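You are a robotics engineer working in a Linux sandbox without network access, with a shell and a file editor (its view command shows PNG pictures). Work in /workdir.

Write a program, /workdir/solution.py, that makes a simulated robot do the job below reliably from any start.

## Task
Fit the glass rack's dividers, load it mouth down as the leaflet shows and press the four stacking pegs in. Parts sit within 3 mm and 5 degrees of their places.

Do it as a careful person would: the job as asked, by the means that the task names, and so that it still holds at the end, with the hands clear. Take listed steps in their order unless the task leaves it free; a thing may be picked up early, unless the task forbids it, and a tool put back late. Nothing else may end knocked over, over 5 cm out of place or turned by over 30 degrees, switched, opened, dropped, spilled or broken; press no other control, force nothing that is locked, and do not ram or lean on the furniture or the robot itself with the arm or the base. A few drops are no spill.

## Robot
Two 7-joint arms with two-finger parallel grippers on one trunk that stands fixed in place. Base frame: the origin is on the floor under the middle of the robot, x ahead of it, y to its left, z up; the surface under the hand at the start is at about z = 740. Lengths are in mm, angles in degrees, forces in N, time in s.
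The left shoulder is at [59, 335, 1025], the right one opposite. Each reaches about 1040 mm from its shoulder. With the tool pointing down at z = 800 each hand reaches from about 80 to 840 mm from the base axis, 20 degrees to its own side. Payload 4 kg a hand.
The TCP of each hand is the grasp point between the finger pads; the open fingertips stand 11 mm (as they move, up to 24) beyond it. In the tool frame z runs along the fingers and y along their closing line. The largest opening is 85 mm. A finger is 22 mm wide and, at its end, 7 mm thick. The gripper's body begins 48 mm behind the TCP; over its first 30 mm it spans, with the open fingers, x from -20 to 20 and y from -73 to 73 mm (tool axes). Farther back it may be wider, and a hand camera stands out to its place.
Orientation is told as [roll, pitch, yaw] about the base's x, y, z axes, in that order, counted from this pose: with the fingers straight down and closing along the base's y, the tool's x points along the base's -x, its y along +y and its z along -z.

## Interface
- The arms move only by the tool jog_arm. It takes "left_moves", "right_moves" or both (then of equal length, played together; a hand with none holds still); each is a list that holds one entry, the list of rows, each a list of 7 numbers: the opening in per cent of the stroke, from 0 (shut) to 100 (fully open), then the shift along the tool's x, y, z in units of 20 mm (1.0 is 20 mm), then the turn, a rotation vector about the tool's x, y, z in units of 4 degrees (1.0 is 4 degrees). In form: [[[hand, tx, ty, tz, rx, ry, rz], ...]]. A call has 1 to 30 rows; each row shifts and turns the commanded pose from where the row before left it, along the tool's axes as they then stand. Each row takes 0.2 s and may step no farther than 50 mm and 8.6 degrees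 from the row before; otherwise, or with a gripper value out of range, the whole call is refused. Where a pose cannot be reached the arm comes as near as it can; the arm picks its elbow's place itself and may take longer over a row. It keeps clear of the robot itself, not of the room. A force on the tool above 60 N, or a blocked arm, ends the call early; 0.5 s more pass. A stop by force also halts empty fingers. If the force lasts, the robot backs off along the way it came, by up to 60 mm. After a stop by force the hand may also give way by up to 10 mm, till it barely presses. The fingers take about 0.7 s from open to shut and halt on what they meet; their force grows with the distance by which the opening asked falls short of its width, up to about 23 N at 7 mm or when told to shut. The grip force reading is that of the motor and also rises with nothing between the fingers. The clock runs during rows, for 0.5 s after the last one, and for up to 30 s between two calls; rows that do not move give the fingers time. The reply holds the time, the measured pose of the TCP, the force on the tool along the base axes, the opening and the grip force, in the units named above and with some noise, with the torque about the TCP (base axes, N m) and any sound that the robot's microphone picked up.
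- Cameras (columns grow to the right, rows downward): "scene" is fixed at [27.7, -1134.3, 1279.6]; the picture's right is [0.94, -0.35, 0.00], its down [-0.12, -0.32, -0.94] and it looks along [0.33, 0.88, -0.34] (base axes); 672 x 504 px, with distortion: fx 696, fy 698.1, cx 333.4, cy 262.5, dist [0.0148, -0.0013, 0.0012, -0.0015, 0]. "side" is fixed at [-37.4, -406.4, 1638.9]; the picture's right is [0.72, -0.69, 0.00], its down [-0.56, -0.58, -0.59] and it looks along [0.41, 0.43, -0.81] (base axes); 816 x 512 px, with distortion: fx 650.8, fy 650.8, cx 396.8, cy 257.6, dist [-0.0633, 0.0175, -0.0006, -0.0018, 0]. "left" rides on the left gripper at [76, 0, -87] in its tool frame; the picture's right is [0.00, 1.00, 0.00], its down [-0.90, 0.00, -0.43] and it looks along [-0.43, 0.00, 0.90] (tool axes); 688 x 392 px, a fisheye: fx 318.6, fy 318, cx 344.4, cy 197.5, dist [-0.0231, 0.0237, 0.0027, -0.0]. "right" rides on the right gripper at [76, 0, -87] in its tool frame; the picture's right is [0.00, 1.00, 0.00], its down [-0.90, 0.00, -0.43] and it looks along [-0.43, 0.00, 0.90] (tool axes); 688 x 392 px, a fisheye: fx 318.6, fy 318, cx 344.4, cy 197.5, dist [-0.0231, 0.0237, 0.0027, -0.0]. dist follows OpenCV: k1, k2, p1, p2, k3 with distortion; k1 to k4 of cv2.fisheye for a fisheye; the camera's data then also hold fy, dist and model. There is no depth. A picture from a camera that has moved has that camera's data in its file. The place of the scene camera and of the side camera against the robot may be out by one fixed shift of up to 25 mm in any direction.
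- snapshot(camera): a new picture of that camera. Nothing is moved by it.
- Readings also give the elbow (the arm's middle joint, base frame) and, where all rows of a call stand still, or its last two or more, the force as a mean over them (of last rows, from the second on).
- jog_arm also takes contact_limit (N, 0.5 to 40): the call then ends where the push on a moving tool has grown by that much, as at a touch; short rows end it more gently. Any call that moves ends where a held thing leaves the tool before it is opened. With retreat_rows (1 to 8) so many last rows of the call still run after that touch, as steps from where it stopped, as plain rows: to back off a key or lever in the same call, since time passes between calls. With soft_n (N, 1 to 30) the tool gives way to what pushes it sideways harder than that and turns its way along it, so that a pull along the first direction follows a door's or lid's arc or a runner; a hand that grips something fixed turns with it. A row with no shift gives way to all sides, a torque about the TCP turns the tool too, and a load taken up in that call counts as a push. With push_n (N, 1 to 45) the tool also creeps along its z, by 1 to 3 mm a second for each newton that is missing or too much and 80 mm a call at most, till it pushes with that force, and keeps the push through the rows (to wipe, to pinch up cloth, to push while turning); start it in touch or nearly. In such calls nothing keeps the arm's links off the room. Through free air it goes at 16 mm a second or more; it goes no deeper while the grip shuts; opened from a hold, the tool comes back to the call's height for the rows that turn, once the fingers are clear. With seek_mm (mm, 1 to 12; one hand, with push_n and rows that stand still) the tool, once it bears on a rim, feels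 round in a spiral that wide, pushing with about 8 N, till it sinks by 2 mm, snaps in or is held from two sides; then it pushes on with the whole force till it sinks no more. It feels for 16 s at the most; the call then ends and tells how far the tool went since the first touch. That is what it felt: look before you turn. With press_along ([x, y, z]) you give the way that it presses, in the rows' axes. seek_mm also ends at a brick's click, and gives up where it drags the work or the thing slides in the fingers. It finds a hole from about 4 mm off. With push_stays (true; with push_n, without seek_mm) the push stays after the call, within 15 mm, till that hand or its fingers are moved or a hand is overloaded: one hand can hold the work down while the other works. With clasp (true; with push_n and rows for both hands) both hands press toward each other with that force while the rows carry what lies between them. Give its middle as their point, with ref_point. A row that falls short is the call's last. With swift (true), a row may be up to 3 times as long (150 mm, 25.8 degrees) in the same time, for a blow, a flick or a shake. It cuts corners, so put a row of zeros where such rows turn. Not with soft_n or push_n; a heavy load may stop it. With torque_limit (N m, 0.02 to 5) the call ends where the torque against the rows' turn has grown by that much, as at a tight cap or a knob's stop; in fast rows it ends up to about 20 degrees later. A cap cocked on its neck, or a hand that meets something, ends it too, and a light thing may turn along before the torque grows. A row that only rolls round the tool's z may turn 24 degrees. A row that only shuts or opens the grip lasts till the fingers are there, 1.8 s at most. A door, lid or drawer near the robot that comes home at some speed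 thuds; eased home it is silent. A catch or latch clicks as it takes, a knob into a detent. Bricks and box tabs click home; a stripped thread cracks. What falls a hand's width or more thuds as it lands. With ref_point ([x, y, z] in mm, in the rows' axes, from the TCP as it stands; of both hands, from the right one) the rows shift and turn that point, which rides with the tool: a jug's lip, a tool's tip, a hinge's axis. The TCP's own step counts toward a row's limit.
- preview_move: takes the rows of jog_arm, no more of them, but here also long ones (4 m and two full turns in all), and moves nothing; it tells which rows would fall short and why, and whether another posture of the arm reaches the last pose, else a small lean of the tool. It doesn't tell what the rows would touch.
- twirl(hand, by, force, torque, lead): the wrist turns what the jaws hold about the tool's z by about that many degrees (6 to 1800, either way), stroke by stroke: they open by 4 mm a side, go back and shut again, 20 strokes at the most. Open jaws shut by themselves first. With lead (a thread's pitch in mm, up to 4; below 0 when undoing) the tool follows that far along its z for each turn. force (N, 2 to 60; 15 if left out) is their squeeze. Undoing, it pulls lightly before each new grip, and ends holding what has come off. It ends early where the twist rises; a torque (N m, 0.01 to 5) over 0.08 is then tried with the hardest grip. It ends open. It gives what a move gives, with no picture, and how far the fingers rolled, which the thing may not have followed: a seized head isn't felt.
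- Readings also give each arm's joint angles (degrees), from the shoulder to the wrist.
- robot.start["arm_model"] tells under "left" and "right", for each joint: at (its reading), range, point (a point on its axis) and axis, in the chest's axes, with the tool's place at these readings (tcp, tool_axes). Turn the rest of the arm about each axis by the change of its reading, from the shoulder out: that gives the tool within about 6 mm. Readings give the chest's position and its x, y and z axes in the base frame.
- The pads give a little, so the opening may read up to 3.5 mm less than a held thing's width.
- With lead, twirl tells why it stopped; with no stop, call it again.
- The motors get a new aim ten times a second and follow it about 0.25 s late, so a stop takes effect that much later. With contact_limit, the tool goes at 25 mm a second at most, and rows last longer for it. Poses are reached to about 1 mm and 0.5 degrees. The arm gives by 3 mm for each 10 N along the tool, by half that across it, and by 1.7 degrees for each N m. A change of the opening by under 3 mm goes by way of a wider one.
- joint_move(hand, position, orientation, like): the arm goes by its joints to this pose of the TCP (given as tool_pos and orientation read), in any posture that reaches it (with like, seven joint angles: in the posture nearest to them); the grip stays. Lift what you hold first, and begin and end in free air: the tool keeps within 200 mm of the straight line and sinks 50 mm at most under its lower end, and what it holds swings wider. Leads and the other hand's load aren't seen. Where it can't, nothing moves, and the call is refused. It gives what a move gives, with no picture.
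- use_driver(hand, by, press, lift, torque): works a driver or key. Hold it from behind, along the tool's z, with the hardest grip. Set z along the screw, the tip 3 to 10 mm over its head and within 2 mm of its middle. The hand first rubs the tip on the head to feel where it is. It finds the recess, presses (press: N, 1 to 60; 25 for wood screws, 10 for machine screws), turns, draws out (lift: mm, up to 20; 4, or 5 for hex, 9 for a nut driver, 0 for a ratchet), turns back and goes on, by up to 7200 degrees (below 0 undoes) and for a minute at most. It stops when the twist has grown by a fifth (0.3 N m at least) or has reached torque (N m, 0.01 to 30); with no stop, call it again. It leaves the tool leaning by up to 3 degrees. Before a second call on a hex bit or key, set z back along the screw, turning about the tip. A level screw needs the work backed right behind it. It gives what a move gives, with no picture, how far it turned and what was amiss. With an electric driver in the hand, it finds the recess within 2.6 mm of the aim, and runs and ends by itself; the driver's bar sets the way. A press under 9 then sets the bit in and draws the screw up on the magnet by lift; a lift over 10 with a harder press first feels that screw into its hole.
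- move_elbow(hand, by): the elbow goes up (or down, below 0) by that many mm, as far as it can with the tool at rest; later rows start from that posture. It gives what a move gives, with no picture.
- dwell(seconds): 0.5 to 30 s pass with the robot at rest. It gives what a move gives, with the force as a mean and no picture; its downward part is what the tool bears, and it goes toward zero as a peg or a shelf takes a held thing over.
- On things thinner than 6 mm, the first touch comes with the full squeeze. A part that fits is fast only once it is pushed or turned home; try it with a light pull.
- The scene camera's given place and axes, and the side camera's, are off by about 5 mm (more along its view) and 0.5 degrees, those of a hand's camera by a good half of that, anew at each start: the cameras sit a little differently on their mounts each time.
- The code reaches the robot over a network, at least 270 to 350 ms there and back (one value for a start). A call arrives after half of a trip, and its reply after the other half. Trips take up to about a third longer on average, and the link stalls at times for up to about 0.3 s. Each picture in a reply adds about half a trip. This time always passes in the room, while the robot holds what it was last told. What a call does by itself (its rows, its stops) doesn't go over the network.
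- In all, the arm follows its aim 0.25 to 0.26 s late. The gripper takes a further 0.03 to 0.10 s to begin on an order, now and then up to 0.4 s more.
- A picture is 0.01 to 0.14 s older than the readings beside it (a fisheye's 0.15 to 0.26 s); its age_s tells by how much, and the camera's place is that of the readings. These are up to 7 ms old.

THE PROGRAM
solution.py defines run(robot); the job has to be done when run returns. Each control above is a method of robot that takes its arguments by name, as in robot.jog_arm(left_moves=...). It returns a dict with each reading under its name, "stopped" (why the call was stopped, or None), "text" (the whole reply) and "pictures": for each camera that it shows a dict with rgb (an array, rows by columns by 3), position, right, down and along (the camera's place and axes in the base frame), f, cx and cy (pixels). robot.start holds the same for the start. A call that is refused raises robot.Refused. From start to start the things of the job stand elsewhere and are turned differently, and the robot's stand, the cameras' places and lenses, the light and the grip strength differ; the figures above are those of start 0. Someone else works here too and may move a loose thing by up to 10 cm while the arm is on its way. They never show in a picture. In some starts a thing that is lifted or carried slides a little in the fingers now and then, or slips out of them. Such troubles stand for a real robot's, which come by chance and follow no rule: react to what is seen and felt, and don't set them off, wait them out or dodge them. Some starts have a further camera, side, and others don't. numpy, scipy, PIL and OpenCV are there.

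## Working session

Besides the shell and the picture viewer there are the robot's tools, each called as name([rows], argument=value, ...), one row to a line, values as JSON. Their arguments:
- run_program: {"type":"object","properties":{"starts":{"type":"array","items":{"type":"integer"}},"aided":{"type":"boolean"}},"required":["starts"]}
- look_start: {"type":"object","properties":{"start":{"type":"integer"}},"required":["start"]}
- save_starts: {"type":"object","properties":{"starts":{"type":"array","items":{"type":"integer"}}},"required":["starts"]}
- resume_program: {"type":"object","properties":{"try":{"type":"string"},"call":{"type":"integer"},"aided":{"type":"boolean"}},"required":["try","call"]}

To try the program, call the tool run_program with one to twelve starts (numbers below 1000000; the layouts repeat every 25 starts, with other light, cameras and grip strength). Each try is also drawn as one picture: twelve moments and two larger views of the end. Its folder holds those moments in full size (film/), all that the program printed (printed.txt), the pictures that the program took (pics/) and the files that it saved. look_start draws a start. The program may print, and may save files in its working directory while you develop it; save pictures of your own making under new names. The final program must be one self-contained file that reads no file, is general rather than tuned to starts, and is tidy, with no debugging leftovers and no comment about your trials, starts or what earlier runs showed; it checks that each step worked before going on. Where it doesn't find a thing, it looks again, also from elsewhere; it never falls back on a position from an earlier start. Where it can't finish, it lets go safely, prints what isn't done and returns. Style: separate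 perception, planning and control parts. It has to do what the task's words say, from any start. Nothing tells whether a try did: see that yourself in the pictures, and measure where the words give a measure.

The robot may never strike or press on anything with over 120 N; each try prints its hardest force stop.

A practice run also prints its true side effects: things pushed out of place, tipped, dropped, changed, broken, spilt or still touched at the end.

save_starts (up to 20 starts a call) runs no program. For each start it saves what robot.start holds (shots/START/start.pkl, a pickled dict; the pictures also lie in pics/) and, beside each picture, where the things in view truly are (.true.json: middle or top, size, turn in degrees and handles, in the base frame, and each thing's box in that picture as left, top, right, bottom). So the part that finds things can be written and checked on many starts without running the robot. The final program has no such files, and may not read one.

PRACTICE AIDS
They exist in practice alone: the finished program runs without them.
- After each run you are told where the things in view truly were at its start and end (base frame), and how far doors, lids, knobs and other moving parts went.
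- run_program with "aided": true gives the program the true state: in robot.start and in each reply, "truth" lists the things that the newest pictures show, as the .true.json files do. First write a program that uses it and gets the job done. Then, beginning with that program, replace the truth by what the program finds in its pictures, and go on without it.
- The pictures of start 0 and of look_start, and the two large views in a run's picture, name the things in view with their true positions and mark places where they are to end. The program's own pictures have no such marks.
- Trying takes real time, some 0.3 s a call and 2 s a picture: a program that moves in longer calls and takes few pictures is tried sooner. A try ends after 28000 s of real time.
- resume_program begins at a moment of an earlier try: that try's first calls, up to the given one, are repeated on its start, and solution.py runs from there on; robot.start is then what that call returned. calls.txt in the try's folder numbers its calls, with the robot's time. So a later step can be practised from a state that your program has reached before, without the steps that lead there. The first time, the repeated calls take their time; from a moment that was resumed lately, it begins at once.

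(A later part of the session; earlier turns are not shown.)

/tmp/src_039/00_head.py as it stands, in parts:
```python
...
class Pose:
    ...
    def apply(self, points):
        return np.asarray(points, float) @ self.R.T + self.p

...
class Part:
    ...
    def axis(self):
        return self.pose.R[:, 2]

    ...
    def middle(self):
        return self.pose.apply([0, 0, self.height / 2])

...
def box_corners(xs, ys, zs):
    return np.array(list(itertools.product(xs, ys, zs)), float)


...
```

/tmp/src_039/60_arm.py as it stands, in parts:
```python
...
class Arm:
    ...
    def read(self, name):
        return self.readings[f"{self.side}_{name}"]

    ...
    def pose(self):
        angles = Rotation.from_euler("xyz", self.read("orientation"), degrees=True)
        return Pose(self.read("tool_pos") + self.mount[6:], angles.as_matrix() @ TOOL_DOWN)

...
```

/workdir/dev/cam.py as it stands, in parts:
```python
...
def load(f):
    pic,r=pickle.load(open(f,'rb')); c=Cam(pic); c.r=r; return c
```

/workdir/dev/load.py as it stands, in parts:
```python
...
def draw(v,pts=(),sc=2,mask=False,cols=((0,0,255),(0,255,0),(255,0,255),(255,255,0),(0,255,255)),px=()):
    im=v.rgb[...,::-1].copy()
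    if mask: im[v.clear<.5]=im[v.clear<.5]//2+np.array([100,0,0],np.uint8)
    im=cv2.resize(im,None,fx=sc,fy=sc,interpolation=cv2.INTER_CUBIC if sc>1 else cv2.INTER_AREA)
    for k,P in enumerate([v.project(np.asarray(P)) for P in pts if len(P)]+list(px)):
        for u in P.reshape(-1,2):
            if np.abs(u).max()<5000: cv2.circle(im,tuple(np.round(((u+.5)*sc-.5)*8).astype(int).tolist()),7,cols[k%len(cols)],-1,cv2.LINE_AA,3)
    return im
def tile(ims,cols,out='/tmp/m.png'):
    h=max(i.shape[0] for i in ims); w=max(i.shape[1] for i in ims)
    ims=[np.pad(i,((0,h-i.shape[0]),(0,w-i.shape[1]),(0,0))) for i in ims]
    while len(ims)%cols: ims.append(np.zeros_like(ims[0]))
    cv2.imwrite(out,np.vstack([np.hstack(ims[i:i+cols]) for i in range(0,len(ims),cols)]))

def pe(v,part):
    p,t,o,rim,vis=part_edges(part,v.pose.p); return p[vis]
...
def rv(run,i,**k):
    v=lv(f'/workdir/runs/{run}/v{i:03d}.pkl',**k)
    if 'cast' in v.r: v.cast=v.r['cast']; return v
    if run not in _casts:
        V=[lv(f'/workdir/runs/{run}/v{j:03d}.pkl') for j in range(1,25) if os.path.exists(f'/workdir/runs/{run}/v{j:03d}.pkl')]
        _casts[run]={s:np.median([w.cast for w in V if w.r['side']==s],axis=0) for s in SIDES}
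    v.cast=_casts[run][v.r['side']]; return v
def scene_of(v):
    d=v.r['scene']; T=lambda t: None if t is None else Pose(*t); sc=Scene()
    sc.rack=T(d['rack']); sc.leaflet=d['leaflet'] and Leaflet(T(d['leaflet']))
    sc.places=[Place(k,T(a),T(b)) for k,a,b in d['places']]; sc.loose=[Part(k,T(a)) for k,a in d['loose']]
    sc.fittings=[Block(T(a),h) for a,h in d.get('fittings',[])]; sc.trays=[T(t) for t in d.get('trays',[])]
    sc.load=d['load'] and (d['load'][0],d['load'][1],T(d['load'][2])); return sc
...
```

```bash
cd /workdir; grep -n "look v11[0-9]" runs/039_start310/log.txt | head; grep -nE '^!!|SHOVE' runs/039_start310/log.txt | cut -c1-200 | head -30; cat > /tmp/c1.py <<'E'
exec(open('/workdir/dev/load.py').read())
run='039_start310'
ims=[]
for i in (113,114,116,118):
    v=rv(run,i); S=scene_of(v)
    F=[f.pose.apply(box_corners(*[(np.linspace(-h,h,max(2,int(h/3)))) for h in f.half[:2]],(f.half[2],))) for f in S.fittings]
    P=[pe(v,p) for p in S.loose]
    print(i,v.r['side'],[(p.kind,p.middle.round(1),p.axis.round(2)) for p in S.loose])
    ims.append(draw(v,[np.vstack(P)[::2] if P else [],np.vstack(F)],sc=1))
tile(ims,2)
print([(t.p,t.yaw) for t in S.trays],S.leaflet.pose.p,S.leaflet.pose.yaw,S.rack.p,S.rack.yaw)
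E
python3 /tmp/c1.py
```

```text
460:     look v110 left [439.5 306.9 834.9] call 442
468:     look v111 left [626.5  82.1 866.2] call 451
469:     look v112 right [ 599.2 -126.3  960.4] call 452
479:     look v113 left [628.9  83.5 925.1] call 460
480:     look v114 right [ 599.2 -126.1  960.4] call 461
494:     look v115 left [711.  284.4 957.2] call 475
497:     look v116 left [713.7 269.2 916. ] call 478
499:     look v117 left [658.1 180.6 913.1] call 481
501:     look v118 left [658.4 245.8 912.8] call 484
511:     look v119 left [709.9 211.1 963. ] call 491
70:!! no route left [636.3 275.4 796.5] [-0.1 -0.2 89.4] -> [471.6  -9.8 870.4] [ 0.  -0.  81.2] (0.0s)
185:!! no route left [551.8 255.8 977.4] [-41.3  -7.3   9.9] -> [542.5 190.8 976.7] [-41.4  -7.3  10. ] (0.0s)
212:!! no route left [542.5 190.4 976.7] [-41.3  -7.3   9.9] -> [570.  126.8 976.7] [-42.   0.   0.] (0.0s)
265:!! no route left [487.  264.8 974.1] [-41.3  -7.4  10.1] -> [477.3 200.2 973.8] [-41.4  -7.3  10. ] (0.0s)
293:!! no route left [477.3 199.8 973.7] [-41.3  -7.3  10. ] -> [504.7 136.2 973.8] [-42.   0.   0.] (0.0s)
347:!! no route left [444.3 286.1 950.7] [-47.9   5.4  22. ] -> [412.2 209.5 970.7] [-41.4  -7.3  10. ] (0.0s)
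375:!! no route left [412.4 209.4 970.3] [-41.4  -7.3  10. ] -> [439.5 145.7 970.7] [-42.   0.   0.] (0.0s)
483:!! SHOVES 4 ('left', array([711. , 252.7, 767.2]), array([711. , 234.7, 767.2])) (10.5s)
490:!! SETBACK in choose_fetch : no stacking peg was found where a hand can take it
502:!! TUMBLED peg [711.  212.5 749.9] ax[100.  -0.  -1.] x[ -1. -40. -91.] fit 0.89 (1.5s)
503:!! EXAMINED [711.1 212.4 749.5] t90 f0.86 (1.7s)
505:!! SHOVES 0 [] (0.7s)
506:!! SETBACK in choose_fetch : no stacking peg was found where a hand can take it
508:!! untwist left -> [ 444.8  447.  1029.7] [-64.  32. -76.  92.  31.  81. 166.] (0.0s)
509:!! untwist right -> [ 445.3 -453.2 1030.4] [-66.  47. -96.  92.  47.  93. 151.] (0.0s)
520:!! TUMBLED peg [710.8 212.5 750.6] ax[100.  -1.   1.] x[ -1. -95.  32.] fit 0.88 (1.4s)
521:!! EXAMINED [710.9 212.4 750.1] t90 f0.87 (1.7s)
523:!! SHOVES 0 [] (0.7s)
524:!! SETBACK in choose_fetch : no stacking peg was found where a hand can take it
527:!! untwist left -> [ 444.7  447.7 1029.6] [-66.  42. -90.  92.  42.  88. 155.] (0.0s)
528:!! untwist right -> [ 445.3 -453.3 1030.4] [-66.  46. -95.  91.  46.  92. 151.] (0.0s)
539:!! TUMBLED peg [710.9 212.3 750.8] ax[100.  -1.  -1.] x[ 1. 38. 93.] fit 0.88 (1.3s)
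540:!! EXAMINED [711.1 212.1 750. ] t90 f0.85 (1.4s)
542:!! SHOVES 0 [] (0.7s)
543:!! SETBACK in choose_fetch : no stacking peg was found where a hand can take it
546:!! untwist left -> [ 445.3  446.9 1030.2] [-63.  30. -72.  92.  29.  80. 168.] (0.0s)
547:!! untwist right -> [ 445.4 -453.1 1030.3] [-66.  46. -94.  91.  45.  92. 152.] (0.0s)
558:!! TUMBLED peg [710.7 212.5 750.6] ax[100.  -1.  -1.] x[ 2. 50. 87.] fit 0.92 (1.4s)
559:!! EXAMINED [710.9 212.4 750.2] t90 f0.89 (1.6s)
561:!! SHOVES 0 [] (0.7s)
113 left [('peg', array([711. , 227.7, 749.5]), array([ 1.,  0., -0.]))]
114 right [('peg', array([711. , 227.7, 749.5]), array([ 1.,  0., -0.]))]
116 left []
118 left []
[(array([510.88, 285.93, 740.  ]), -0.5509456456852408), (array([ 505.14, -304.58,  740.  ]), -0.5509456456852407)] [672.5  -7.  740. ] -3.0000000000000018 [504.07  -8.92 740.  ] -8.088120936001095
```

View /tmp/m.png

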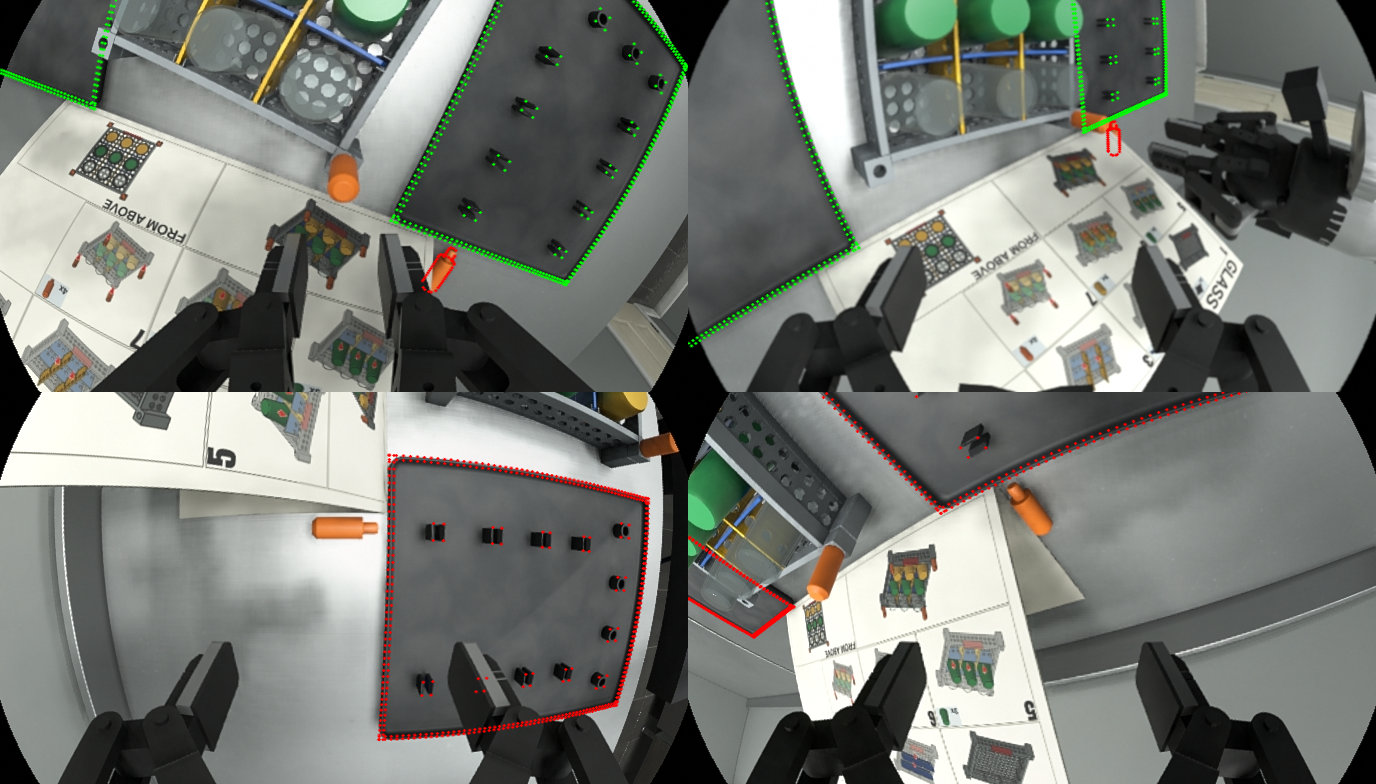

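```bash
cd /workdir; ls runs | grep -E "start(10|35|60|85|110|135|160|185|210|310)$"; for r in $(ls runs | grep -E "start(10|35|60|85|110|135|160|185|210|310)$"); do echo == $r; grep -E "FETCH|fetch|plan" runs/$r/log.txt | grep -i peg | cut -c1-220 | head -8; done; cat dev/debug.py | head -120
```

```text
007_start35
010_start10
011_start10
012_start60
013_start85
016_start110
017_start160
025_start210
039_start310
== 007_start35
== 010_start10
== 011_start10
== 012_start60
!! SETBACK in fetch : the stacking peg or its neighbours are not where they were
!! SETBACK in fetch : the stacking peg or its neighbours are not where they were
!! SETBACK in fetch : the stacking peg or its neighbours are not where they were
!! SETBACK in fetch : the stacking peg or its neighbours are not where they were
!! SETBACK in fetch : the stacking peg is no longer under the hand
!! SETBACK in fetch : the stacking peg is no longer under the hand
!! SETBACK in fetch : the stacking peg is no longer under the hand
!! SETBACK in fetch : the stacking peg is no longer under the hand
== 013_start85
== 016_start110
== 017_start160
== 025_start210
== 039_start310
!! SETBACK in choose_fetch : no stacking peg was found where a hand can take it
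!! SETBACK in choose_fetch : no stacking peg was found where a hand can take it
!! SETBACK in choose_fetch : no stacking peg was found where a hand can take it
!! SETBACK in choose_fetch : no stacking peg was found where a hand can take it
!! SETBACK in choose_fetch : no stacking peg was found where a hand can take it
!! SETBACK in choose_fetch : no stacking peg was found where a hand can take it
!! SETBACK in choose_fetch : no stacking peg was found where a hand can take it
!! SETBACK in choose_fetch : no stacking peg was found where a hand can take it

# ---- development only
import pickle as _pk, time as _tm, traceback as _tb
np.set_printoptions(suppress=True,precision=1,linewidth=250)
_lf=open('log.txt','w')
def log(*a): print(*a,file=_lf,flush=True)
_n=[0]; _calls=[0]; _job=[None]
def _ps(P): return '%s ax%s yaw%.1f'%(P.p,(P.R[:,2]*100).round().astype(int),P.yaw)
def _look2(self):
    pic=self.robot.snapshot(camera=self.side)["pictures"][self.side]
    _n[0]+=1; _calls[0]+=1
    v=self.view(pic); v.name='v%03d'%_n[0]
    meta={k:x for k,x in self.readings.items() if k not in('pictures','text')}; meta.update(side=self.side,mount=self.mount,other_mount=self.other.mount,cast=v.cast)
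    J=_job[0]; sc=J.scene; T=lambda P: None if P is None else (P.p,P.R)
    meta['scene']=dict(rack=T(sc.rack),leaflet=T(sc.leaflet and sc.leaflet.pose),places=[(p.kind,T(p.pose),T(p.filled)) for p in sc.places],loose=[(p.kind,T(p.pose)) for p in sc.loose],fittings=[(T(b.pose),b.half) for b in sc.fittings],trays=[T(t) for t in sc.trays],load=J.load and (J.load.arm.side,J.load.kind,T(J.load.in_hand)))
    p=dict(pic); p['rgb']=cv2.imencode('.png',pic['rgb'][...,::-1])[1].tobytes()
    _pk.dump((p,meta),open(v.name+'.pkl','wb'))
    log('     look',v.name,self.side,self.pose.p,'call',_calls[0])
    return v
Arm.look=_look2
_jog=Arm._jog
def _jog2(self,poses,**o):
    _jog(self,poses,**o); r=self.readings; _calls[0]+=1
    extra={k:x for k,x in r.items() if not k.startswith(('left','right','chest')) and k not in('text','time','pictures','truth','stopped') and not k.startswith('stopped in')}
    log('     #%d %s t%.1f n%d'%(_calls[0],self.side[0],r['time'],len(poses)),self.pose.p,'e',self.pose.p-poses[-1].p,hand_angles(self.side,self.pose.R).round(),'F',self.force,'w',self.opening,'TW%s'%np.round(self.read('joint angles')) if self.twisted else '',{k:v for k,v in o.items() if k!='press_along'} or '',(r['stopped'] or '')[:110],extra or '')
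Arm._jog=_jog2
def _wrap(owner,name,show):
    f=getattr(owner,name) if owner else globals()[name]
    def g(*a,**k):
        t=_tm.process_time()
        try: r=f(*a,**k)
        except Setback as e:
            if not getattr(e,'told',0): e.told=1; log('!! SETBACK in',name,':',e)
            raise
        s=show(r,*a,**k)
        if s: log(s,'(%.1fs)'%(_tm.process_time()-t))
        return r
    if owner: setattr(owner,name,g)
    else: globals()[name]=g
_init=Job.__init__
def _init2(self,robot): _job[0]=self; _init(self,robot)
Job.__init__=_init2
def _cp(r,*a): _calls[0]+=1; return None if r else '  preview NO '+a[0].side+' '+_pv[0]
_pv=['']
_wrap(Arm,'can_pass',_cp)
def _ut(r,s,p): _calls[0]+=1; return '!! untwist %s -> %s %s'%(s.side,s.pose.p,np.round(s.read('joint angles')))
_wrap(Arm,'untwist',_ut)
_wrap(Planner,'route',lambda r,s,side,a,b,*x,**k:None if r else '!! no route %s %s %s -> %s %s'%(side,a.p,hand_angles(side,a.R),b.p,hand_angles(side,b.R)))
_loose=lambda sc:' | '.join('%s %s t%.0f f%.2f'%(p.kind,p.middle,p.tilt,p.fit) for p in sc.loose)
_wrap(Job,'calibrate',lambda r,s,arm,**k:'CAL %s %d %s rack %s'%(arm.side,len(r),arm.mount.round(2).tolist(),_ps(s.scene.rack)))
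_wrap(Job,'survey',lambda r,s:'SURVEY leaflet %s\n  %s'%(_ps(s.scene.leaflet.pose),_loose(s.scene)))
_wrap(Job,'choose_fetch',lambda r,s,k,t:(lambda r,so:('RELAY ' if so else '')+'PLAN %s %s at %s tilt %.0f cost %.1f skew %d open %.0f tool %s %s end %s %s'%(r.side,k,r.part.middle,r.part.tilt,r.cost,r.skew,r.opening,r.tool.p,hand_angles(r.side,r.tool.R),r.end and r.end.p,r.end and hand_angles(r.side,r.end.R)))(*r))
_wrap(Job,'fetch',lambda r,s,k,t:'HELD %s w %.1f in hand %s'%(k,s.load.arm.opening,_ps(s.load.in_hand)))
_wrap(Job,'sight',lambda r,s,**k:None)
_wrap(None,'fit_held',lambda r,*a:'  INHAND %s %s fit %.2f'%(r.kind,_ps(r.pose),r.fit))
_wrap(None,'fit_rack',lambda r,*a,**k:'  rack %s %.2f share %.2f'%(r[0].p[:2],r[0].yaw,r[1]))
_wrap(Scene,'measure',lambda r,s,v,place:'MEASURE %s %s err %s fit %.2f d %s'%(r.kind,place.pose.p[:2],np.array(place.error(r)),r.fit,r.middle-Part(r.kind,place.pose).middle))
_wrap(None,'find_tumbled',lambda r,*a:'!! TUMBLED %s %s ax%s x%s fit %.2f'%(r.kind,r.middle,(r.axis*100).round(),(r.pose.R[:,0]*100).round(),r.fit))
_wrap(None,'stray_spot',lambda r,v,k,*a:'  stray %s %s'%(k,r))
_wrap(Scene,'examine',lambda r,s,v,k,c:'!! EXAMINED '+' | '.join('%s t%.0f f%.2f'%(p.middle,p.tilt,p.fit) for p in s.loose if p.kind==k))
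_wrap(Planner,'handovers',lambda r,s,side,k,ih,h:'!! HANDOVERS %d %s'%(len(r),r and (hand_angles(side,(r[0][0]@ih.inverse()).R),hand_angles([e for e in SIDES if e!=side][0],(r[0][0]@r[0][1]).R),r[0][1].p)))
_wrap(Planner,'shoves',lambda r,s,p:'!! SHOVES %d %s'%(len(r),r and (r[0][0],r[0][1].p,r[0][2].p)))
_re=Scene.recheck
def _re2(self,views,centre,reach):
    b={id(p):(p,p.middle) for p in self.loose}; t=_tm.process_time(); _re(self,views,centre,reach)
    log('  recheck',' '.join('%s%s:%.2f'%(p.kind[0],p.middle-b[id(p)][1],p.fit) for p in self.loose if id(p) in b and (p.middle!=b[id(p)][1]).any()),'(%.1fs)'%(_tm.process_time()-t))
    for p,m in b.values():
        if p not in self.loose: log('!! LOST',p.kind,m)
    for p in self.loose:
        if id(p) not in b: log('!! FOUND',p.kind,p.middle,'tilt %.0f fit %.2f'%(p.tilt,p.fit))
Scene.recheck=_re2
for _k in ('fill_next','put_in','put_down','hand_over','final_check','look_at','post_lookout','search','push_home','closer_look'): _wrap(Job,_k,lambda *a,**k:None)
_run=run
def run(robot):
    pm=robot.preview_move
    def pv(**k):
        r=pm(**k); _pv[0]=r['text'][:300].replace('\n',' '); return r
    robot.preview_move=pv
    try: _run(robot)
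    except Exception:
        log(_tb.format_exc()); raise
    log('END',sum(bool(p.filled) for p in _job[0].scene.places))grep: runs/007_start35/log.txt: No such file or directory
grep: runs/011_start10/log.txt: No such file or directory
```

```bash
cd /workdir; for r in 013_start85 016_start110 017_start160 025_start210 039_start310; do echo == $r; grep -E "PLAN (left|right) peg" runs/$r/log.txt | cut -c1-220 | head -8; grep -A1 SURVEY runs/$r/log.txt | tr '|' '\n' | grep -E "peg|SURV"; done; python3 - <<'E'
import json,glob
for s in range(25):
    try: d=json.load(open(glob.glob(f'/workdir/shots/{s}/pics/*scene.true.json')[0]))
    except Exception as e: print(s,e); continue
    it=d if isinstance(d,list) else d.get('things',d)
    print(s,[(t.get('middle') or t.get('top')) for t in it if 'peg' in t.get('name','')])
E
```

```text
== 013_start85
RELAY PLAN left peg at [711.3 228.5 749.6] tilt 92 cost 148.3 skew 0 open 25 tool [702.9 234.5 772.2] [-13.6 -28.4 184. ] end [ 502.4 -211.6  776.9] [-26. -15. 120.] (10.0s)
PLAN right peg at [ 507.  -219.6  753.8] tilt 90 cost 44.8 skew 0 open 40 tool [ 516.1 -235.3  772.9] [ 26.  15. -60.] end [398.5 125.4 831.9] [-24.3 -54.9 -23.9] (2.6s)
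PLAN right peg at [342.3 -38.2 767.5] tilt 0 cost 0.1 skew 0 open 40 tool [342.3 -38.2 789.3] [ -0.   0. -45.] end [414.8 118.2 835.7] [  0.   -0.  -37.9] (0.5s)
PLAN right peg at [342.3 -38.2 767.5] tilt 0 cost 1.1 skew 0 open 40 tool [342.3 -38.2 789.3] [ -0.   0. -15.] end [414.8 118.2 835.7] [  0.   -0.  -52.9] (0.4s)
PLAN left peg at [327.5  74.6 767.4] tilt 0 cost 8.2 skew 0 open 40 tool [327.5  74.6 789.3] [  0.   0. -15.] end [384.2 -94.9 835.7] [ 0.  -0.   6.8] (0.6s)
PLAN left peg at [440.7 307.9 771.5] tilt 0 cost 12.1 skew 0 open 40 tool [443.8 308.8 793. ] [-3.9 14.5 15. ] end [ 597.6 -123.4  835.3] [-14.8   2.2  81.6] (1.4s)
SURVEY leaflet [674. -10. 740.] ax[  0   0 100] yaw0.0
 peg [326.2  73.8 767.6] t0 f0.92 
 peg [342.3 -38.2 767.5] t0 f0.91 
 peg [440.4 308.2 771.5] t0 f0.96 
 peg [711.  229.  749.8] t91 f0.74 
== 016_start110
SURVEY leaflet [672.5 -10.  740. ] ax[  0   0 100] yaw0.0
 peg [343.5 -38.4 767.5] t0 f0.91 
 peg [440.8 307.8 771.5] t0 f0.97 
 peg [326.8  73.2 767.5] t0 f0.77 
 peg [711.5 229.  749.7] t90 f0.70 
== 017_start160
RELAY PLAN left peg at [711.3 227.4 749.5] tilt 90 cost 157.1 skew 0 open 25 tool [702.2 233.5 771.9] [-13.8 -29.9 183.7] end [609.7 504.8 772.6] [  0. -30. 180.] (7.5s)
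PLAN left peg at [619.  504.8 749.5] tilt 90 cost 44.2 skew 0 open 40 tool [632.6 504.8 768.4] [  0.  15. 180.] end [ 577.7 -139.9  827.4] [ 27.3 -69.8 201.4] (2.1s)
PLAN right peg at [341.1 -39.7 767.5] tilt 0 cost -1.7 skew 0 open 40 tool [341.1 -39.7 789.3] [ -0.   0. -15.] end [414.6 114.  835.7] [ 0.  -0.  -8.7] (0.5s)
PLAN left peg at [327.1  73.4 767.4] tilt 0 cost -0.3 skew 0 open 40 tool [327.1  73.4 789.3] [-0.  0. 15.] end [ 381.6 -101.4  835.7] [ 0.  -0.  21.6] (0.6s)
PLAN left peg at [440.8 307.1 771.5] tilt 0 cost -0.4 skew 0 open 40 tool [440.8 307.1 793.4] [-0. -0. 15.] end [627.6  80.4 835.7] [ 0.  -0.  21.4] (0.6s)
SURVEY leaflet [672.5 -10.  740. ] ax[  0   0 100] yaw-1.0
 peg [341.1 -39.7 767.5] t0 f0.95 
 peg [711.1 227.4 749.7] t89 f0.85 
 peg [325.8  73.2 767.5] t0 f0.78 
 peg [441.3 307.1 771.8] t0 f0.91 
== 025_start210
RELAY PLAN left peg at [712.  227.9 749.5] tilt 92 cost 138.4 skew 0 open 25 tool [703.5 233.9 772.1] [-13.5 -28.4   4.1] end [609.8 505.7 772.6] [ -0. -30.   0.] (8.4s)
PLAN left peg at [619.  505.7 749.5] tilt 90 cost 53.5 skew 0 open 40 tool [632.7 505.7 768.4] [  0.  15. 180.] end [ 580.6 -138.   827.4] [ 27.2 -69.9 201.3] (2.1s)
PLAN right peg at [342.9 -38.8 767.5] tilt 0 cost -1.9 skew 0 open 40 tool [342.9 -38.8 789.3] [ -0.   0. -15.] end [417.3 115.6 835.7] [ 0.  -0.  -9.1] (0.5s)
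PLAN left peg at [328.   73.9 767.4] tilt 0 cost -0.2 skew 0 open 40 tool [328.   73.9 789.3] [-0.  0. 15.] end [383.2 -98.2 835.7] [ 0. -0. 21.] (0.5s)
PLAN left peg at [441.  307.5 771.5] tilt 0 cost -0.5 skew 0 open 40 tool [441.  307.5 793.3] [ 0.  0. 15.] end [630.2  81.7 835.7] [ 0. -0. 21.] (0.7s)
SURVEY leaflet [674. -10. 740.] ax[  0   0 100] yaw-1.0
 peg [342.9 -38.8 767.5] t0 f0.94 
 peg [441.1 307.4 771.5] t0 f0.90 
 peg [711.9 228.4 749.6] t90 f0.75 
 peg [326.6  73.  767.5] t0 f0.70 
== 039_start310
PLAN right peg at [341.8 -39.6 767.5] tilt 0 cost -4.7 skew 0 open 40 tool [341.8 -39.6 789.4] [  0.   0. -75.] end [413.1 113.  835.7] [  0.   -0.  -68.2] (24.6s)
PLAN left peg at [326.3  72.9 767.8] tilt 0 cost -0.3 skew 0 open 40 tool [326.3  72.9 789.7] [ 0.  0. 15.] end [ 382.3 -101.   835.7] [ 0.  -0.  21.9] (26.0s)
PLAN left peg at [440.  307.1 771.5] tilt 0 cost -0.3 skew 0 open 40 tool [440.  307.1 793.4] [-0.  0. 15.] end [626.3  81.9 835.7] [ 0.  -0.  21.8] (25.0s)
SURVEY leaflet [672.5  -7.  740. ] ax[  0   0 100] yaw-3.0
 peg [326.3  72.9 767.8] t0 f0.90 
 peg [341.8 -39.6 767.5] t0 f0.91 
 peg [710.6 227.4 749.8] t90 f0.87 
 peg [440.  307.  771.6] t0 f0.93 
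0 list index out of range
1 [None, None]
2 list index out of range
3 list index out of range
4 [None, None]
5 list index out of range
6 list index out of range
7 list index out of range
8 list index out of range
9 list index out of range
10 list index out of range
11 [None, None]
12 list index out of range
13 list index out of range
14 list index out of range
15 list index out of range
16 list index out of range
17 list index out of range
18 list index out of range
19 list index out of range
20 list index out of range
21 list index out of range
22 list index out of range
23 list index out of range
24 list index out of range
```

```bash
cd /workdir; ls shots; ls shots/1/pics; python3 -c "
import json
print(json.dumps(json.load(open('/workdir/shots/1/pics/000_scene.true.json')))[:1500])"; cat src/35_leaflet.py; for r in runs/039_*; do echo $r $(grep SURVEY $r/log.txt); done; ls runs/039_start310 | grep -v pkl
```

```text
0
1
10
11
2
3
4
5
6
7
8
9
000_left.json
000_left.png
000_left.true.json
000_right.json
000_right.png
000_right.true.json
000_scene.json
000_scene.png
000_scene.true.json
000_side.json
000_side.png
000_side.true.json
{"time_s": 0.0, "things": [{"name": "glass rack", "centre": [560.0, 0.0, 770.0], "size": [237.0, 237.0, 61.0], "yaw": -90.0, "tilt": 0, "foot_top_z": [740.0, 801.0], "box": [173, 254, 409, 404]}, {"name": "blue divider", "centre": [681.0, 310.0, 771.0], "size": [193.0, 3.0, 54.0], "yaw": -91.0, "tilt": 0, "foot_top_z": [744.0, 798.0], "box": [217, 212, 274, 268]}, {"name": "yellow divider", "centre": [626.0, 311.0, 771.0], "size": [193.0, 3.0, 54.0], "yaw": -91.0, "tilt": 0, "foot_top_z": [744.0, 798.0], "box": [191, 217, 247, 275]}, {"name": "blue divider", "centre": [571.0, 312.0, 771.0], "size": [193.0, 3.0, 54.0], "yaw": -91.0, "tilt": 0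, "foot_top_z": [744.0, 798.0], "box": [165, 223, 220, 283]}, {"name": "yellow divider", "centre": [516.0, 313.0, 771.0], "size": [193.0, 3.0, 54.0], "yaw": -91.0, "tilt": 0, "foot_top_z": [744.0, 798.0], "box": [136, 229, 190, 292]}, {"name": "brass measure", "centre": [647.0, -197.0, 782.0], "size": [49.0, 48.0, 76.0], "yaw": 89.0, "tilt": 180, "foot_top_z": [744.0, 820.0], "box": [415, 311, 455, 381]}, {"name": "brass measure", "centre": [545.0, -361.0, 782.0], "size": [49.0, 48.0, 76.0], "yaw": 89.0, "tilt": 180, "foot_top_z": [744.0, 820.0], "box": [461, 398, 516, 490]}, {"name": "brass measure", "centre": [446.0, -276.0, 782.0], "size": [49.0, 48.0, 76.0], "yaw": 89.0, "tilt": 180, "foot_top_z": [744.0, 820.0], "box": [335, 396, 383, 487]}, {"name": "green beaker", "centre": [646.0, -280.0, 785.0], "size": [54.0, 53.0, 82.0], "yaw": 


# ---- The leaflet

def page_points(rows):
    return np.array([(a, b, 0.0) for a, b in rows])


def leaflet_contrast(views, poses):
    """How much darker than the paper round them the page's drawings look, for each pose of the leaflet."""
    a, b = PAGE_PLAN
    ink = page_points([(a + i, b + j) for i in (-24, 0, 24) for j in (-24, 0, 24)]
                      + [(-101 + i, 50 + j) for i in (-20, 0, 20) for j in (-8, 8)]
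                      + [(i, 128) for i in (-160, -142, -60, -42, 42, 58)])
    paper = page_points([(a + i, b + j) for i in (-44, 44) for j in (-22, 0, 22)]
                        + [(i, j) for i in (-185, -160, -38, -15, 20, 175) for j in (30, 70)]
                        + [(i, j) for i in (-100, 0, 125, 175) for j in (115, 150)])
    pages = [Leaflet(pose).page for pose in poses]
    origins, axes = np.array([page.p for page in pages]), np.array([page.R for page in pages])
    points = origins[:, None] + np.einsum("nij,mj->nmi", axes, np.vstack([ink, paper]))
    score = np.zeros(len(poses))
    for view in views:
        pixels = view.project(points)
        shade = view.sample(np.log(cv2.GaussianBlur(view.grey, (0, 0), 2.5) + 12), pixels)
        seen = view.sample(view.clear, pixels)
        white = np.sum((shade * seen)[:, len(ink):], axis=1) / np.maximum(seen[:, len(ink):].sum(axis=1), 1)
        darker = white[:, None] - shade
        score += np.sum((np.clip(darker, -0.4, 0.4) * seen)[:, :len(ink)], axis=1)
        score -= np.sum((np.minimum(np.abs(darker), 0.4) * seen)[:, len(ink):], axis=1) * 1.5
    return score / len(ink)


def leaflet_lines(views, poses):
    """How well the edges of the views run along the page's rules and borders, for each pose of the leaflet."""
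    across = [(a, b) for b in (PAGE_FOOT, 13.5, 101, 189) for a in np.arange(-190.0, 191, 20)]
    upward = [(a, b) for a in (-PAGE_HALF, -201.3, 0, 201.3, PAGE_HALF) for b in np.arange(20.0, 100, 8)]
    upward += [(a, b) for a in (-PAGE_HALF, -100.6, 0, 100.6, PAGE_HALF) for b in np.arange(110.0, 270, 16)]
    points, tangents = page_points(across + upward), np.array([EX] * len(across) + [EY] * len(upward))
    pages = [Leaflet(pose).page for pose in poses]
    here, ahead = (np.array([page.apply(p) for page in pages]) for p in (points, points + tangents))
    return sum(grain_along(view, here, ahead - here).mean(axis=1) for view in views)


def find_leaflet(views):
    """The leaflet, or None if the views don't show it."""
    def best(score, around, *ranges):
        poses = [level_pose(around.p[0] + x, around.p[1] + y, TABLE, around.yaw + yaw)
                 for x, y, yaw in itertools.product(*(np.arange(-r, r + 0.01, step) for r, step in ranges))]
        scores = score(views, poses)
        return poses[int(scores.argmax())], scores.max()

    pose, _ = best(leaflet_contrast, level_pose(680, 0, TABLE, 0), (200, 8), (240, 10), (12, 6))
    pose, contrast = best(leaflet_contrast, pose, (9, 3), (12, 3), (6, 2))
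    pose, _ = best(leaflet_lines, pose, (6, 1.5), (6, 1.5), (3, 1))
    return Leaflet(pose) if contrast > 0.12 else None


def read_plan(views, leaflet):
    """Which glass the leaflet's plan shows in each cell, keyed by the cell's x and y in the rack; None if unclear."""
    plan = {}
    for row, column in itertools.product((1, 0, -1), repeat=2):
        dot = page_points([PAGE_PLAN]) + PAGE_CELL * np.array([-column, row, 0]) + 2.5 * circle(6)
        points = leaflet.page.apply(dot)
        shares = {kind: max(np.mean(view.sample(view.tint(kind)[0], view.project(points)) * view.sees(points))
                            for view in views) for kind in ("green", "brass")}
        kind = max(shares, key=shares.get)
        plan[row * CELL, column * CELL] = kind if shares[kind] > 0.5 else "clear"
    return plan if all(list(plan.values()).count(kind) == COUNT[kind] for kind in GLASSES) else None
runs/039_start310 SURVEY leaflet [672.5 -7. 740. ] ax[ 0 0 100] yaw-3.0
runs/039_start311 SURVEY leaflet [720.5 3. 740. ] ax[ 0 0 100] yaw-1.0
runs/039_start312 SURVEY leaflet [667. 1.5 740. ] ax[ 0 0 100] yaw-1.0
runs/039_start313 SURVEY leaflet [682. 111.5 740. ] ax[ 0 0 100] yaw-3.0
runs/039_start314 SURVEY leaflet [674.5 -54.5 740. ] ax[ 0 0 100] yaw-1.0
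runs/039_start315 SURVEY leaflet [587. 50. 740.] ax[ 0 0 100] yaw-4.0
runs/039_start316 SURVEY leaflet [618. -50. 740.] ax[ 0 0 100] yaw0.0
runs/039_start317 SURVEY leaflet [612. -10. 740.] ax[ 0 0 100] yaw1.0
runs/039_start318 SURVEY leaflet [835.5 -15.5 740. ] ax[ 0 0 100] yaw-1.0
runs/039_start319 SURVEY leaflet [570. -50. 740.] ax[ 0 0 100] yaw-1.0
runs/039_start320 SURVEY leaflet [619.5 -5.5 740. ] ax[ 0 0 100] yaw0.0
runs/039_start321 SURVEY leaflet [621. 32.5 740. ] ax[ 0 0 100] yaw-2.0
calls.txt
film
film.png
log.txt
pics
printed.txt
solution.py
```

```bash
cd /workdir; cat src/10_camera.py; cat src/20_rack.py
```

```text
# ======================================================================================
# Perception
# ======================================================================================

# The share of a model's edges that has to lie on the picture's.
RACK_FIT = 0.6
SURE_RACK_FIT = 0.8
STRAY_FIT = 0.2
FAINT_FIT = 0.3
GOOD_FIT = 0.45
DOUBTFUL_FIT = 0.55
SURE_FIT = 0.65
SURE_PEG_FIT = 0.75


class View:
    """One picture of a hand's fisheye camera, with the camera's place and what hides the scene."""

    def __init__(self, picture, hand_solids, mount):
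        self.rgb = np.ascontiguousarray(picture["rgb"])
        u, _, vt = np.linalg.svd(np.array([picture[k] for k in ("right", "down", "along")], float).T)
        self.told = Pose(np.array(picture["position"], float), u @ vt)
        self.focal = np.array([picture["f"], picture.get("fy", picture["f"])], float)
        self.centre = np.array([picture["cx"], picture["cy"]], float)
        self.lens = np.array(picture["dist"], float)
        self._tints = {}
        self.set_mount(mount)
        self.grey = self.rgb.astype(np.float32).mean(axis=2)
        self.clear = self._clear_of(hand_solids)
        self.cast = self._colour_cast()

    def set_mount(self, mount):
        """mount: the camera's true shift and turn on its hand, and the shift of all that its arm reads."""
        self.pose = (self.told @ Pose(np.array(mount[:3]), from_rotvec(mount[3:6]))).shifted(mount[6:])

    def _colour_cast(self):
        """The camera's colour cast as this picture shows it; most of what it shows is grey."""
        plain = self.rgb[(self.clear > 0) & (self.rgb.min(axis=2) > 30) & (self.rgb.max(axis=2) < 245)][::7]
        plain = np.vstack([plain[np.ptp(plain, axis=1) < 0.3 * plain.max(axis=1)], np.ones(3)])
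        return np.median(plain / plain.mean(axis=1, keepdims=True), axis=0)

    @cached_property
    def colour(self):
        return (self.rgb / self.cast).astype(np.float32)

    def tint(self, kind):
        """Two images of a kind's colour: how surely each pixel has it, from 0 to 1, and how much of it."""
        if HUES[kind] not in self._tints:
            images = self._hue(*HUES[kind]) if HUES[kind] else self._veil()
            self._tints[HUES[kind]] = [image.astype(np.float32) for image in images]
        return self._tints[HUES[kind]]

    def _hue(self, low, high):
        hue = cv2.cvtColor(self.colour / 255, cv2.COLOR_RGB2HSV)[..., 0]
        chroma = np.ptp(self.colour, axis=2) / (self.colour.max(axis=2) + 25)
        sure = np.clip(1 + np.minimum(hue - low, high - hue) / 6, 0, 1) * np.clip((chroma - 0.1) / 0.2, 0, 1)
        return sure, self.colour @ np.cos(np.radians((low + high) / 2 - np.array([0, 120, 240])))

    def _veil(self):
        """Clear glass makes grey things slightly green; before vivid or glaring ones that cannot be told."""
        soft = cv2.GaussianBlur(self.colour, (0, 0), 1.5)
        green = soft @ np.array([-0.55, 1, -0.45]) / (soft.mean(axis=2) + 10)
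        untold = (np.ptp(soft, axis=2) > 0.2 * soft.max(axis=2)) | (self.rgb.max(axis=2) > 250)
        return np.where(untold, 0.35, np.clip((green - 0.006) / 0.008, 0, 1)), green

    @cached_property
    def grain(self):
        """The way that edges run at each pixel, as a doubled angle's cosine and sine, faint edges included."""
        smooth = cv2.GaussianBlur(self.colour, (0, 0), 1.0)
        gx, gy = (cv2.Sobel(smooth, cv2.CV_32F, *axis, scale=0.125) for axis in ((1, 0), (0, 1)))
        xx, yy, xy = (gx * gx).mean(axis=2), (gy * gy).mean(axis=2), (gx * gy).mean(axis=2)
        return np.dstack([xx - yy, 2 * xy]) * (self.clear / (xx + yy + 1.5))[..., None]

    def _bend(self, theta):
        t2, k = theta * theta, self.lens
        return 1 + t2 * (k[0] + t2 * (k[1] + t2 * (k[2] + t2 * k[3])))

    def project(self, points):
        q = self.pose.local(points)
        r = np.maximum(np.hypot(q[..., 0], q[..., 1]), 1e-9)
        theta = np.arctan2(r, q[..., 2])
        return q[..., :2] * (theta * self._bend(theta) / r)[..., None] * self.focal + self.centre

    def rays(self, pixels):
        m = (np.asarray(pixels, float) - self.centre) / self.focal
        bent = np.maximum(np.hypot(m[..., 0], m[..., 1]), 1e-9)
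        theta = bent
        for _ in range(6):
            theta = bent / self._bend(theta)
        q = np.concatenate([m * (np.sin(theta) / bent)[..., None], np.cos(theta)[..., None]], -1)
        return q @ self.pose.R.T

    def on_level(self, pixels, z):
        d = self.rays(pixels)
        return self.pose.p + d * ((z - self.pose.p[2]) / np.minimum(d[..., 2], -1e-3))[..., None]

    def cover(self, solids, grow=0):
        """The mask of the pixels that these convex solids, each given by points, cover."""
        mask = np.zeros(self.rgb.shape[:2], np.uint8)
        for points in solids:
            if self.pose.local(points)[:, 2].min() > 1.0:
                hull = cv2.convexHull(np.round(self.project(points) * 8).astype(np.int32))
                cv2.fillConvexPoly(mask, hull, 1, shift=3)
        return cv2.dilate(mask, np.ones((2 * grow + 1,) * 2, np.uint8)) if grow else mask

    def _clear_of(self, hand_solids):
        hidden = self.cover(hand_solids, grow=4)
        rows, cols = np.indices(hidden.shape)
        hidden[np.hypot(cols - self.centre[0], rows - self.centre[1]) > 338] = 1
        hidden[:2] = hidden[-2:] = 1
        return (1 - hidden).astype(np.float32)

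    @staticmethod
    def sample(image, pixels):
        flat = np.asarray(pixels, np.float32).reshape(-1, 2)
        count, width = len(flat), 1024
        flat = np.vstack([flat, np.zeros((width - count % width, 2), np.float32)])
        values = cv2.remap(image, flat.reshape(-1, width, 2), None, cv2.INTER_LINEAR)
        return values.reshape(-1, *image.shape[2:])[:count].reshape(np.shape(pixels)[:-1] + image.shape[2:])

    def sees(self, points, obstacles=()):
        """Which of the points are in the picture and hidden by neither a hand nor an obstacle."""
        seen = self.sample(self.clear, self.project(points)) > 0.99
        if len(obstacles) and seen.any():
            lines = points[:, None] + unit(self.pose.p - points)[:, None] * np.arange(5.0, 130, 3.5)[:, None]
            for obstacle in obstacles:
                near = seen & (obstacle.distance(lines[:, 2::5]).min(axis=1) < 11)
                seen[near] = obstacle.distance(lines[near]).min(axis=1) > 1.0
        return seen

    def normals(self, points, tangents, outward):
        """Pixels of edge points and the edges' normals in the picture, signed as outward."""
        pixels = self.project(points)
        along = unit(self.project(points + 0.5 * tangents) - pixels)
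        normal = along[:, ::-1] * [1, -1]
        side = np.sum((self.project(points + 0.5 * outward) - pixels) * normal, axis=1)
        return pixels, normal * np.where(side < 0, -1, 1)[:, None]

    def edge_offsets(self, image, pixels, normals, reach, sign, least):
        """Searches along the normals for the nearest clear step of the image.

        sign is -1 where the image must fall along the normal, 1 where rise, 0 for either.
        Gives each step's offset in pixels and whether there is one.
        """
        steps = np.arange(-reach - 1.5, reach + 1.6, 0.5)
        line = pixels[:, None] + steps[None, :, None] * normals[:, None]
        beside = normals[:, None, ::-1] * [1, -1]
        profile = sum(self.sample(image, line + k * beside) for k in (-1, 0, 1)) / 3
        slope = profile[:, 4:] - profile[:, :-4]
        sign = np.broadcast_to(sign, len(pixels))[:, None]
        slope = np.where(sign == 0, np.abs(slope), slope * sign)
        mid = slope[:, 1:-1]
        peak = (mid >= slope[:, :-2]) & (mid > slope[:, 2:]) & (mid > least)
        merit = peak * np.sqrt(np.maximum(mid, 0)) * np.exp(-0.5 * (steps[3:-3] / (0.7 * reach)) ** 2)
        best, rows = merit.argmax(axis=1), np.arange(len(pixels))
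        a, b, c = (slope[rows, best + k] for k in range(3))
        offset = steps[3:-3][best] + 0.25 * (a - c) / np.minimum(a - 2 * b + c, -1e-9)
        free = self.sample(self.clear, line[:, [0, len(steps) // 2, -1]]).min(axis=1) > 0.99
        return offset, (merit[rows, best] > 0) & free


# ---- The rack

def rack_edges():
    """Points on the edges of the rack's top, their tangents and the way off the top face."""
    rows = []
    for quarter in range(4):
        Q = turn(EZ, 90 * quarter)
        side = []
        for s in np.arange(-90.0, 90.1, 4.0):
            if quarter == 2 and abs(s) < TAG_HALF + 3:
                continue
            if abs(abs(s) - GUIDE) > 8:
                side.append(([RACK_INNER, s, RACK_WALL], EY, -EX, 0))
            side.append(([RACK_OUTER, s, RACK_WALL], EY, EX, 1))
        for s in np.arange(-7.5, 7.6, 2.5):
            side.append(([RACK_HALF, POST + s, RACK_TOP], EY, EX, 2))
            side.append(([POST + s, RACK_HALF, RACK_TOP], EX, EY, 2))
        for a in np.radians(np.arange(0, 360, 20)):
            out = np.array([np.cos(a), np.sin(a), 0])
            side.append(([POST, POST, RACK_TOP] + POST_HOLE * out, np.cross(EZ, out), -out, 3))
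        rows += [(Q @ p, Q @ t, Q @ o, k) for p, t, o, k in side]
    return tuple(np.array(column) for column in zip(*rows))


RACK_POINTS, RACK_TANGENTS, RACK_OFF_TOP, RACK_EDGE_KIND = rack_edges()


def redness(rgb):
    r, g, b = np.moveaxis(rgb.astype(np.float32), -1, 0)
    return np.clip((r - np.maximum(g, b) - 1.5 * np.maximum(g - b, 0)) / (r + 20), 0, 1)


def search_rack(views):
    """The rack's rough pose, from where its rim and post holes fit a plan of the pictures best."""
    step, span = 2.0, 480.0
    middle = np.array([560.0, 0.0, TABLE + RACK_WALL])
    u, v = np.meshgrid(np.arange(-span, span, step), np.arange(-span, span, step))
    plans = []
    for view in views:
        pixels = view.project(middle + np.stack([u, v, 0 * u], -1))
        plans.append((view, view.sample(np.log(cv2.GaussianBlur(view.grey, (0, 0), 0.8) + 12), pixels),
                      view.sample(view.clear, pixels)))
    rim, post = round((RACK_INNER + RACK_OUTER) / 2 / step), round(POST / step)
    best = (-np.inf, None)
    for yaw in np.arange(-45.0, 45.0, 2.0):
        warp = cv2.getRotationMatrix2D((span / step, span / step), yaw, 1.0)
        walls, holes = [np.zeros_like(u, np.float32) for _ in range(2)], np.zeros_like(u, np.float32)
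        for view, grey, clear in plans:
            grey, clear = (cv2.warpAffine(a, warp, a.shape[::-1]) for a in (grey, clear))
            clear = cv2.erode(clear, np.ones((7, 7), np.uint8))
            eye = (view.pose.p - middle) @ turn(EZ, yaw)
            for axis, ahead in ((1, eye[0] > u), (0, eye[1] > v)):
                face = np.where(ahead, np.roll(grey, -3, axis), np.roll(grey, 3, axis))
                walls[axis] += np.tanh((grey - face) / 0.2) * clear
            ring = np.minimum.reduce([np.roll(grey, k, axis) for k in (-4, 4) for axis in (0, 1)])
            holes += np.clip((ring - grey) / 0.4, 0, 1) * clear
        score = sum(np.roll(cv2.blur(walls[axis], (1, 90) if axis else (90, 1)), k, axis)
                    for axis in (0, 1) for k in (-rim, rim))
        holes = cv2.dilate(holes, np.ones((3, 3), np.uint8))
        score += 0.5 * sum(np.roll(holes, (j, k), (0, 1)) for j in (-post, post) for k in (-post, post))
        score[np.hypot(u, v) > span - 180] = -np.inf
        at = np.unravel_index(score.argmax(), score.shape)
        if score[at] > best[0]:
            x, y, _ = middle + turn(EZ, yaw) @ [u[at], v[at], 0]
            best = (score[at], level_pose(x, y, TABLE, yaw))
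    return best[1]


def face_tag(views, rack):
    """The rack's pose turned so that the red tag is on its -x wall; None if no tag is seen."""
    along = np.arange(-TAG_HALF + 8, TAG_HALF - 7, 4.0)
    tag = np.array([[-RACK_OUTER + d, s, RACK_TOP] for s in along for d in (1.0, 3.0)])
    poses = [rack @ level_pose(0, 0, 0, 90 * quarter) for quarter in range(4)]
    red = [max(float(np.mean(redness(view.sample(view.rgb, view.project(pose.apply(tag))))
                             * view.sees(pose.apply(tag)))) for view in views) for pose in poses]
    second, first = sorted(red)[-2:]
    return poses[int(np.argmax(red))] if first > max(0.06, 2 * second) else None


def search_known_rack(views, known):
    """The rough pose of a rack that may have been moved; where its tag is not seen, it has not been turned round."""
    rack = search_rack(views)
    return face_tag(views, rack) or level_pose(*rack.p, known.yaw + wrap(rack.yaw - known.yaw, 90))


def rack_matches(view, rack, reach, seen=True):
    """The model's edge points found in this view: indices, pixels, normals; and how many were sought."""
    points, off = rack.apply(RACK_POINTS), RACK_OFF_TOP @ rack.R.T
    pixels, normals = view.normals(points, RACK_TANGENTS @ rack.R.T, off)
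    facing = np.sum(unit(view.pose.p - points) * off, axis=1)
    darker = (facing > 0.08) | (RACK_EDGE_KIND == 3)
    offset, found = view.edge_offsets(view.grey, pixels, normals, reach, np.where(darker, -1, 0), 7.0)
    sought = seen & view.sees(points) & (darker | (facing < -0.01))
    index = np.flatnonzero(found & sought)
    return index, (pixels + offset[:, None] * normals)[index], normals[index], int(sought.sum())


def rack_errors(view, rack, match):
    index, pixels, normals, _ = match
    return np.sum((view.project(rack.apply(RACK_POINTS[index])) - pixels) * normals, axis=1)


def fit_rack(views, rack, obstacles=(), reaches=(4, 2.5, 2)):
    """Refines the rack's pose. Gives it and the share of its sought edges that lie where it says."""
    seen = [view.sees(rack.apply(RACK_POINTS), obstacles) for view in views]
    state = np.array([*rack.p[:2], rack.yaw])
    for reach in reaches:
        pose = level_pose(*state[:2], rack.p[2], state[2])
        matches = [rack_matches(view, pose, reach, s) for view, s in zip(views, seen)]
        if sum(len(m[0]) for m in matches) < 30:
            return rack, 0.0

        def errors(s):
            moved = level_pose(s[0], s[1], rack.p[2], s[2])
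            return np.concatenate([rack_errors(v, moved, m) for v, m in zip(views, matches)])

        state = least_squares(errors, state, loss="cauchy", f_scale=reach / 5).x
    share = np.sum(np.abs(errors(state)) < 0.9) / sum(m[3] for m in matches)
    return level_pose(*state[:2], rack.p[2], state[2]), float(share)


def rack_shift(view, rack, span=12.0):
    """The shift and turn of the rack that lay its model best on this one view's edges."""
    smooth = np.log(cv2.GaussianBlur(view.grey, (0, 0), 1.3) + 12)
    slope = np.dstack([cv2.Sobel(smooth, cv2.CV_32F, *axis, scale=0.125) * view.clear for axis in ((1, 0), (0, 1))])
    off = RACK_OFF_TOP @ rack.R.T
    points = rack.apply(RACK_POINTS)
    _, normals = view.normals(points, RACK_TANGENTS @ rack.R.T, off)
    darker = (np.sum(unit(view.pose.p - points) * off, axis=1) > 0.08) | (RACK_EDGE_KIND == 3)
    best = np.zeros(4)
    for step, reach in ((1.5, (span, span, 9, 1.5)), (0.75, (1.5, 1.5, 3, 0.75))):
        ranges = [np.arange(-r, r + 0.01, step * k) for r, k in zip(reach, (1, 1, 2, 1))]
        trials = best + np.array(list(itertools.product(*ranges)))
        swing = np.cross(EZ, points - rack.p) * np.pi / 180
        moved = points + trials[:, None, :3] + trials[:, None, 3:] * swing
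        across = np.tanh(np.sum(view.sample(slope, view.project(moved)) * normals, axis=2) / 0.04)
        best = trials[np.where(darker, -across, 0.5 * np.abs(across)).sum(axis=1).argmax()]
    return best


def fit_mount(views, rack):
    """Finds how the camera truly sits on its hand, from views of the rack taken from several sides.

    Gives the mount, the rack's pose and the share of edges that fit in the worst view.
    """
    start = np.array([0, 0, 0, 0, 0, 0, *rack.p[:2], TABLE, rack.yaw, 0.0])
    spread = np.array([4, 4, 4, 0.5, 0.5, 0.5, 1e3, 1e3, 0.6, 1e3, 0.5])

    def place(s):
        for view in views:
            view.set_mount(np.append(s[:6], np.zeros(3)))
        return level_pose(*s[6:10])

    rack = place(start)
    seen = [level_pose(*(rack.p + shift[:3]), rack.yaw + shift[3]) for shift in (rack_shift(v, rack) for v in views)]
    matches = [rack_matches(view, pose, 3) for view, pose in zip(views, seen)]
    state = start
    for reach in (3, 2.5, 2, 2):
        def each(s):
            pose = place(s)
            return [rack_errors(v, pose, m) + s[10] for v, m in zip(views, matches)]

        state = least_squares(lambda s: np.concatenate(each(s) + [(s - start) / spread]),
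                              state, loss="soft_l1", f_scale=0.4).x
        pose = place(state)
        matches = [rack_matches(view, pose, reach) for view in views]
    share = min(np.sum(np.abs(e) < 0.9) / max(m[3], 1) for e, m in zip(each(state), matches))
    return state[:6], place(state), float(share)


# ---- The trays

def find_tray(views, guesses):
    """Lays a tray's outline on the step from its dark rim to the table, near one of the guesses."""
    shares = np.linspace(-0.9, 0.9, 15)
    out = np.repeat([EX, -EX, EY, -EY], len(shares), axis=0)
    outline = (out + np.tile(shares, 4)[:, None] * np.cross(EZ, out)) * [*TRAY_HALF, 0]
    greys = [np.log(view.grey + 12) for view in views]
    for step, reach in ((5.0, 9), (1.0, 4)):
        steps = step * np.arange(-reach, reach + 1)
        trials = [guess @ level_pose(x, y, 0, yaw) for guess in guesses
                  for x, y, yaw in itertools.product(steps, steps, step * np.linspace(-0.8, 0.8, 5))]
        points = np.array([trial.apply(outline) for trial in trials])
        away = np.array([out @ trial.R.T for trial in trials])
        scores = np.zeros(len(trials))
        for view, grey in zip(views, greys):
            edge = points + TRAY_RIM * EZ * (np.sum((view.pose.p - points) * away, axis=2, keepdims=True) < 0)
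            inner, outer = (view.project(edge + side * (1 + step / 2) * away) for side in (-1, 1))
            rise = np.tanh((view.sample(grey, outer) - view.sample(grey, inner)) / 0.7)
            scores += np.sum(rise * view.sample(view.clear, inner) * view.sample(view.clear, outer), axis=1)
        guesses = [trials[scores.argmax()]]
    return guesses[0]
```

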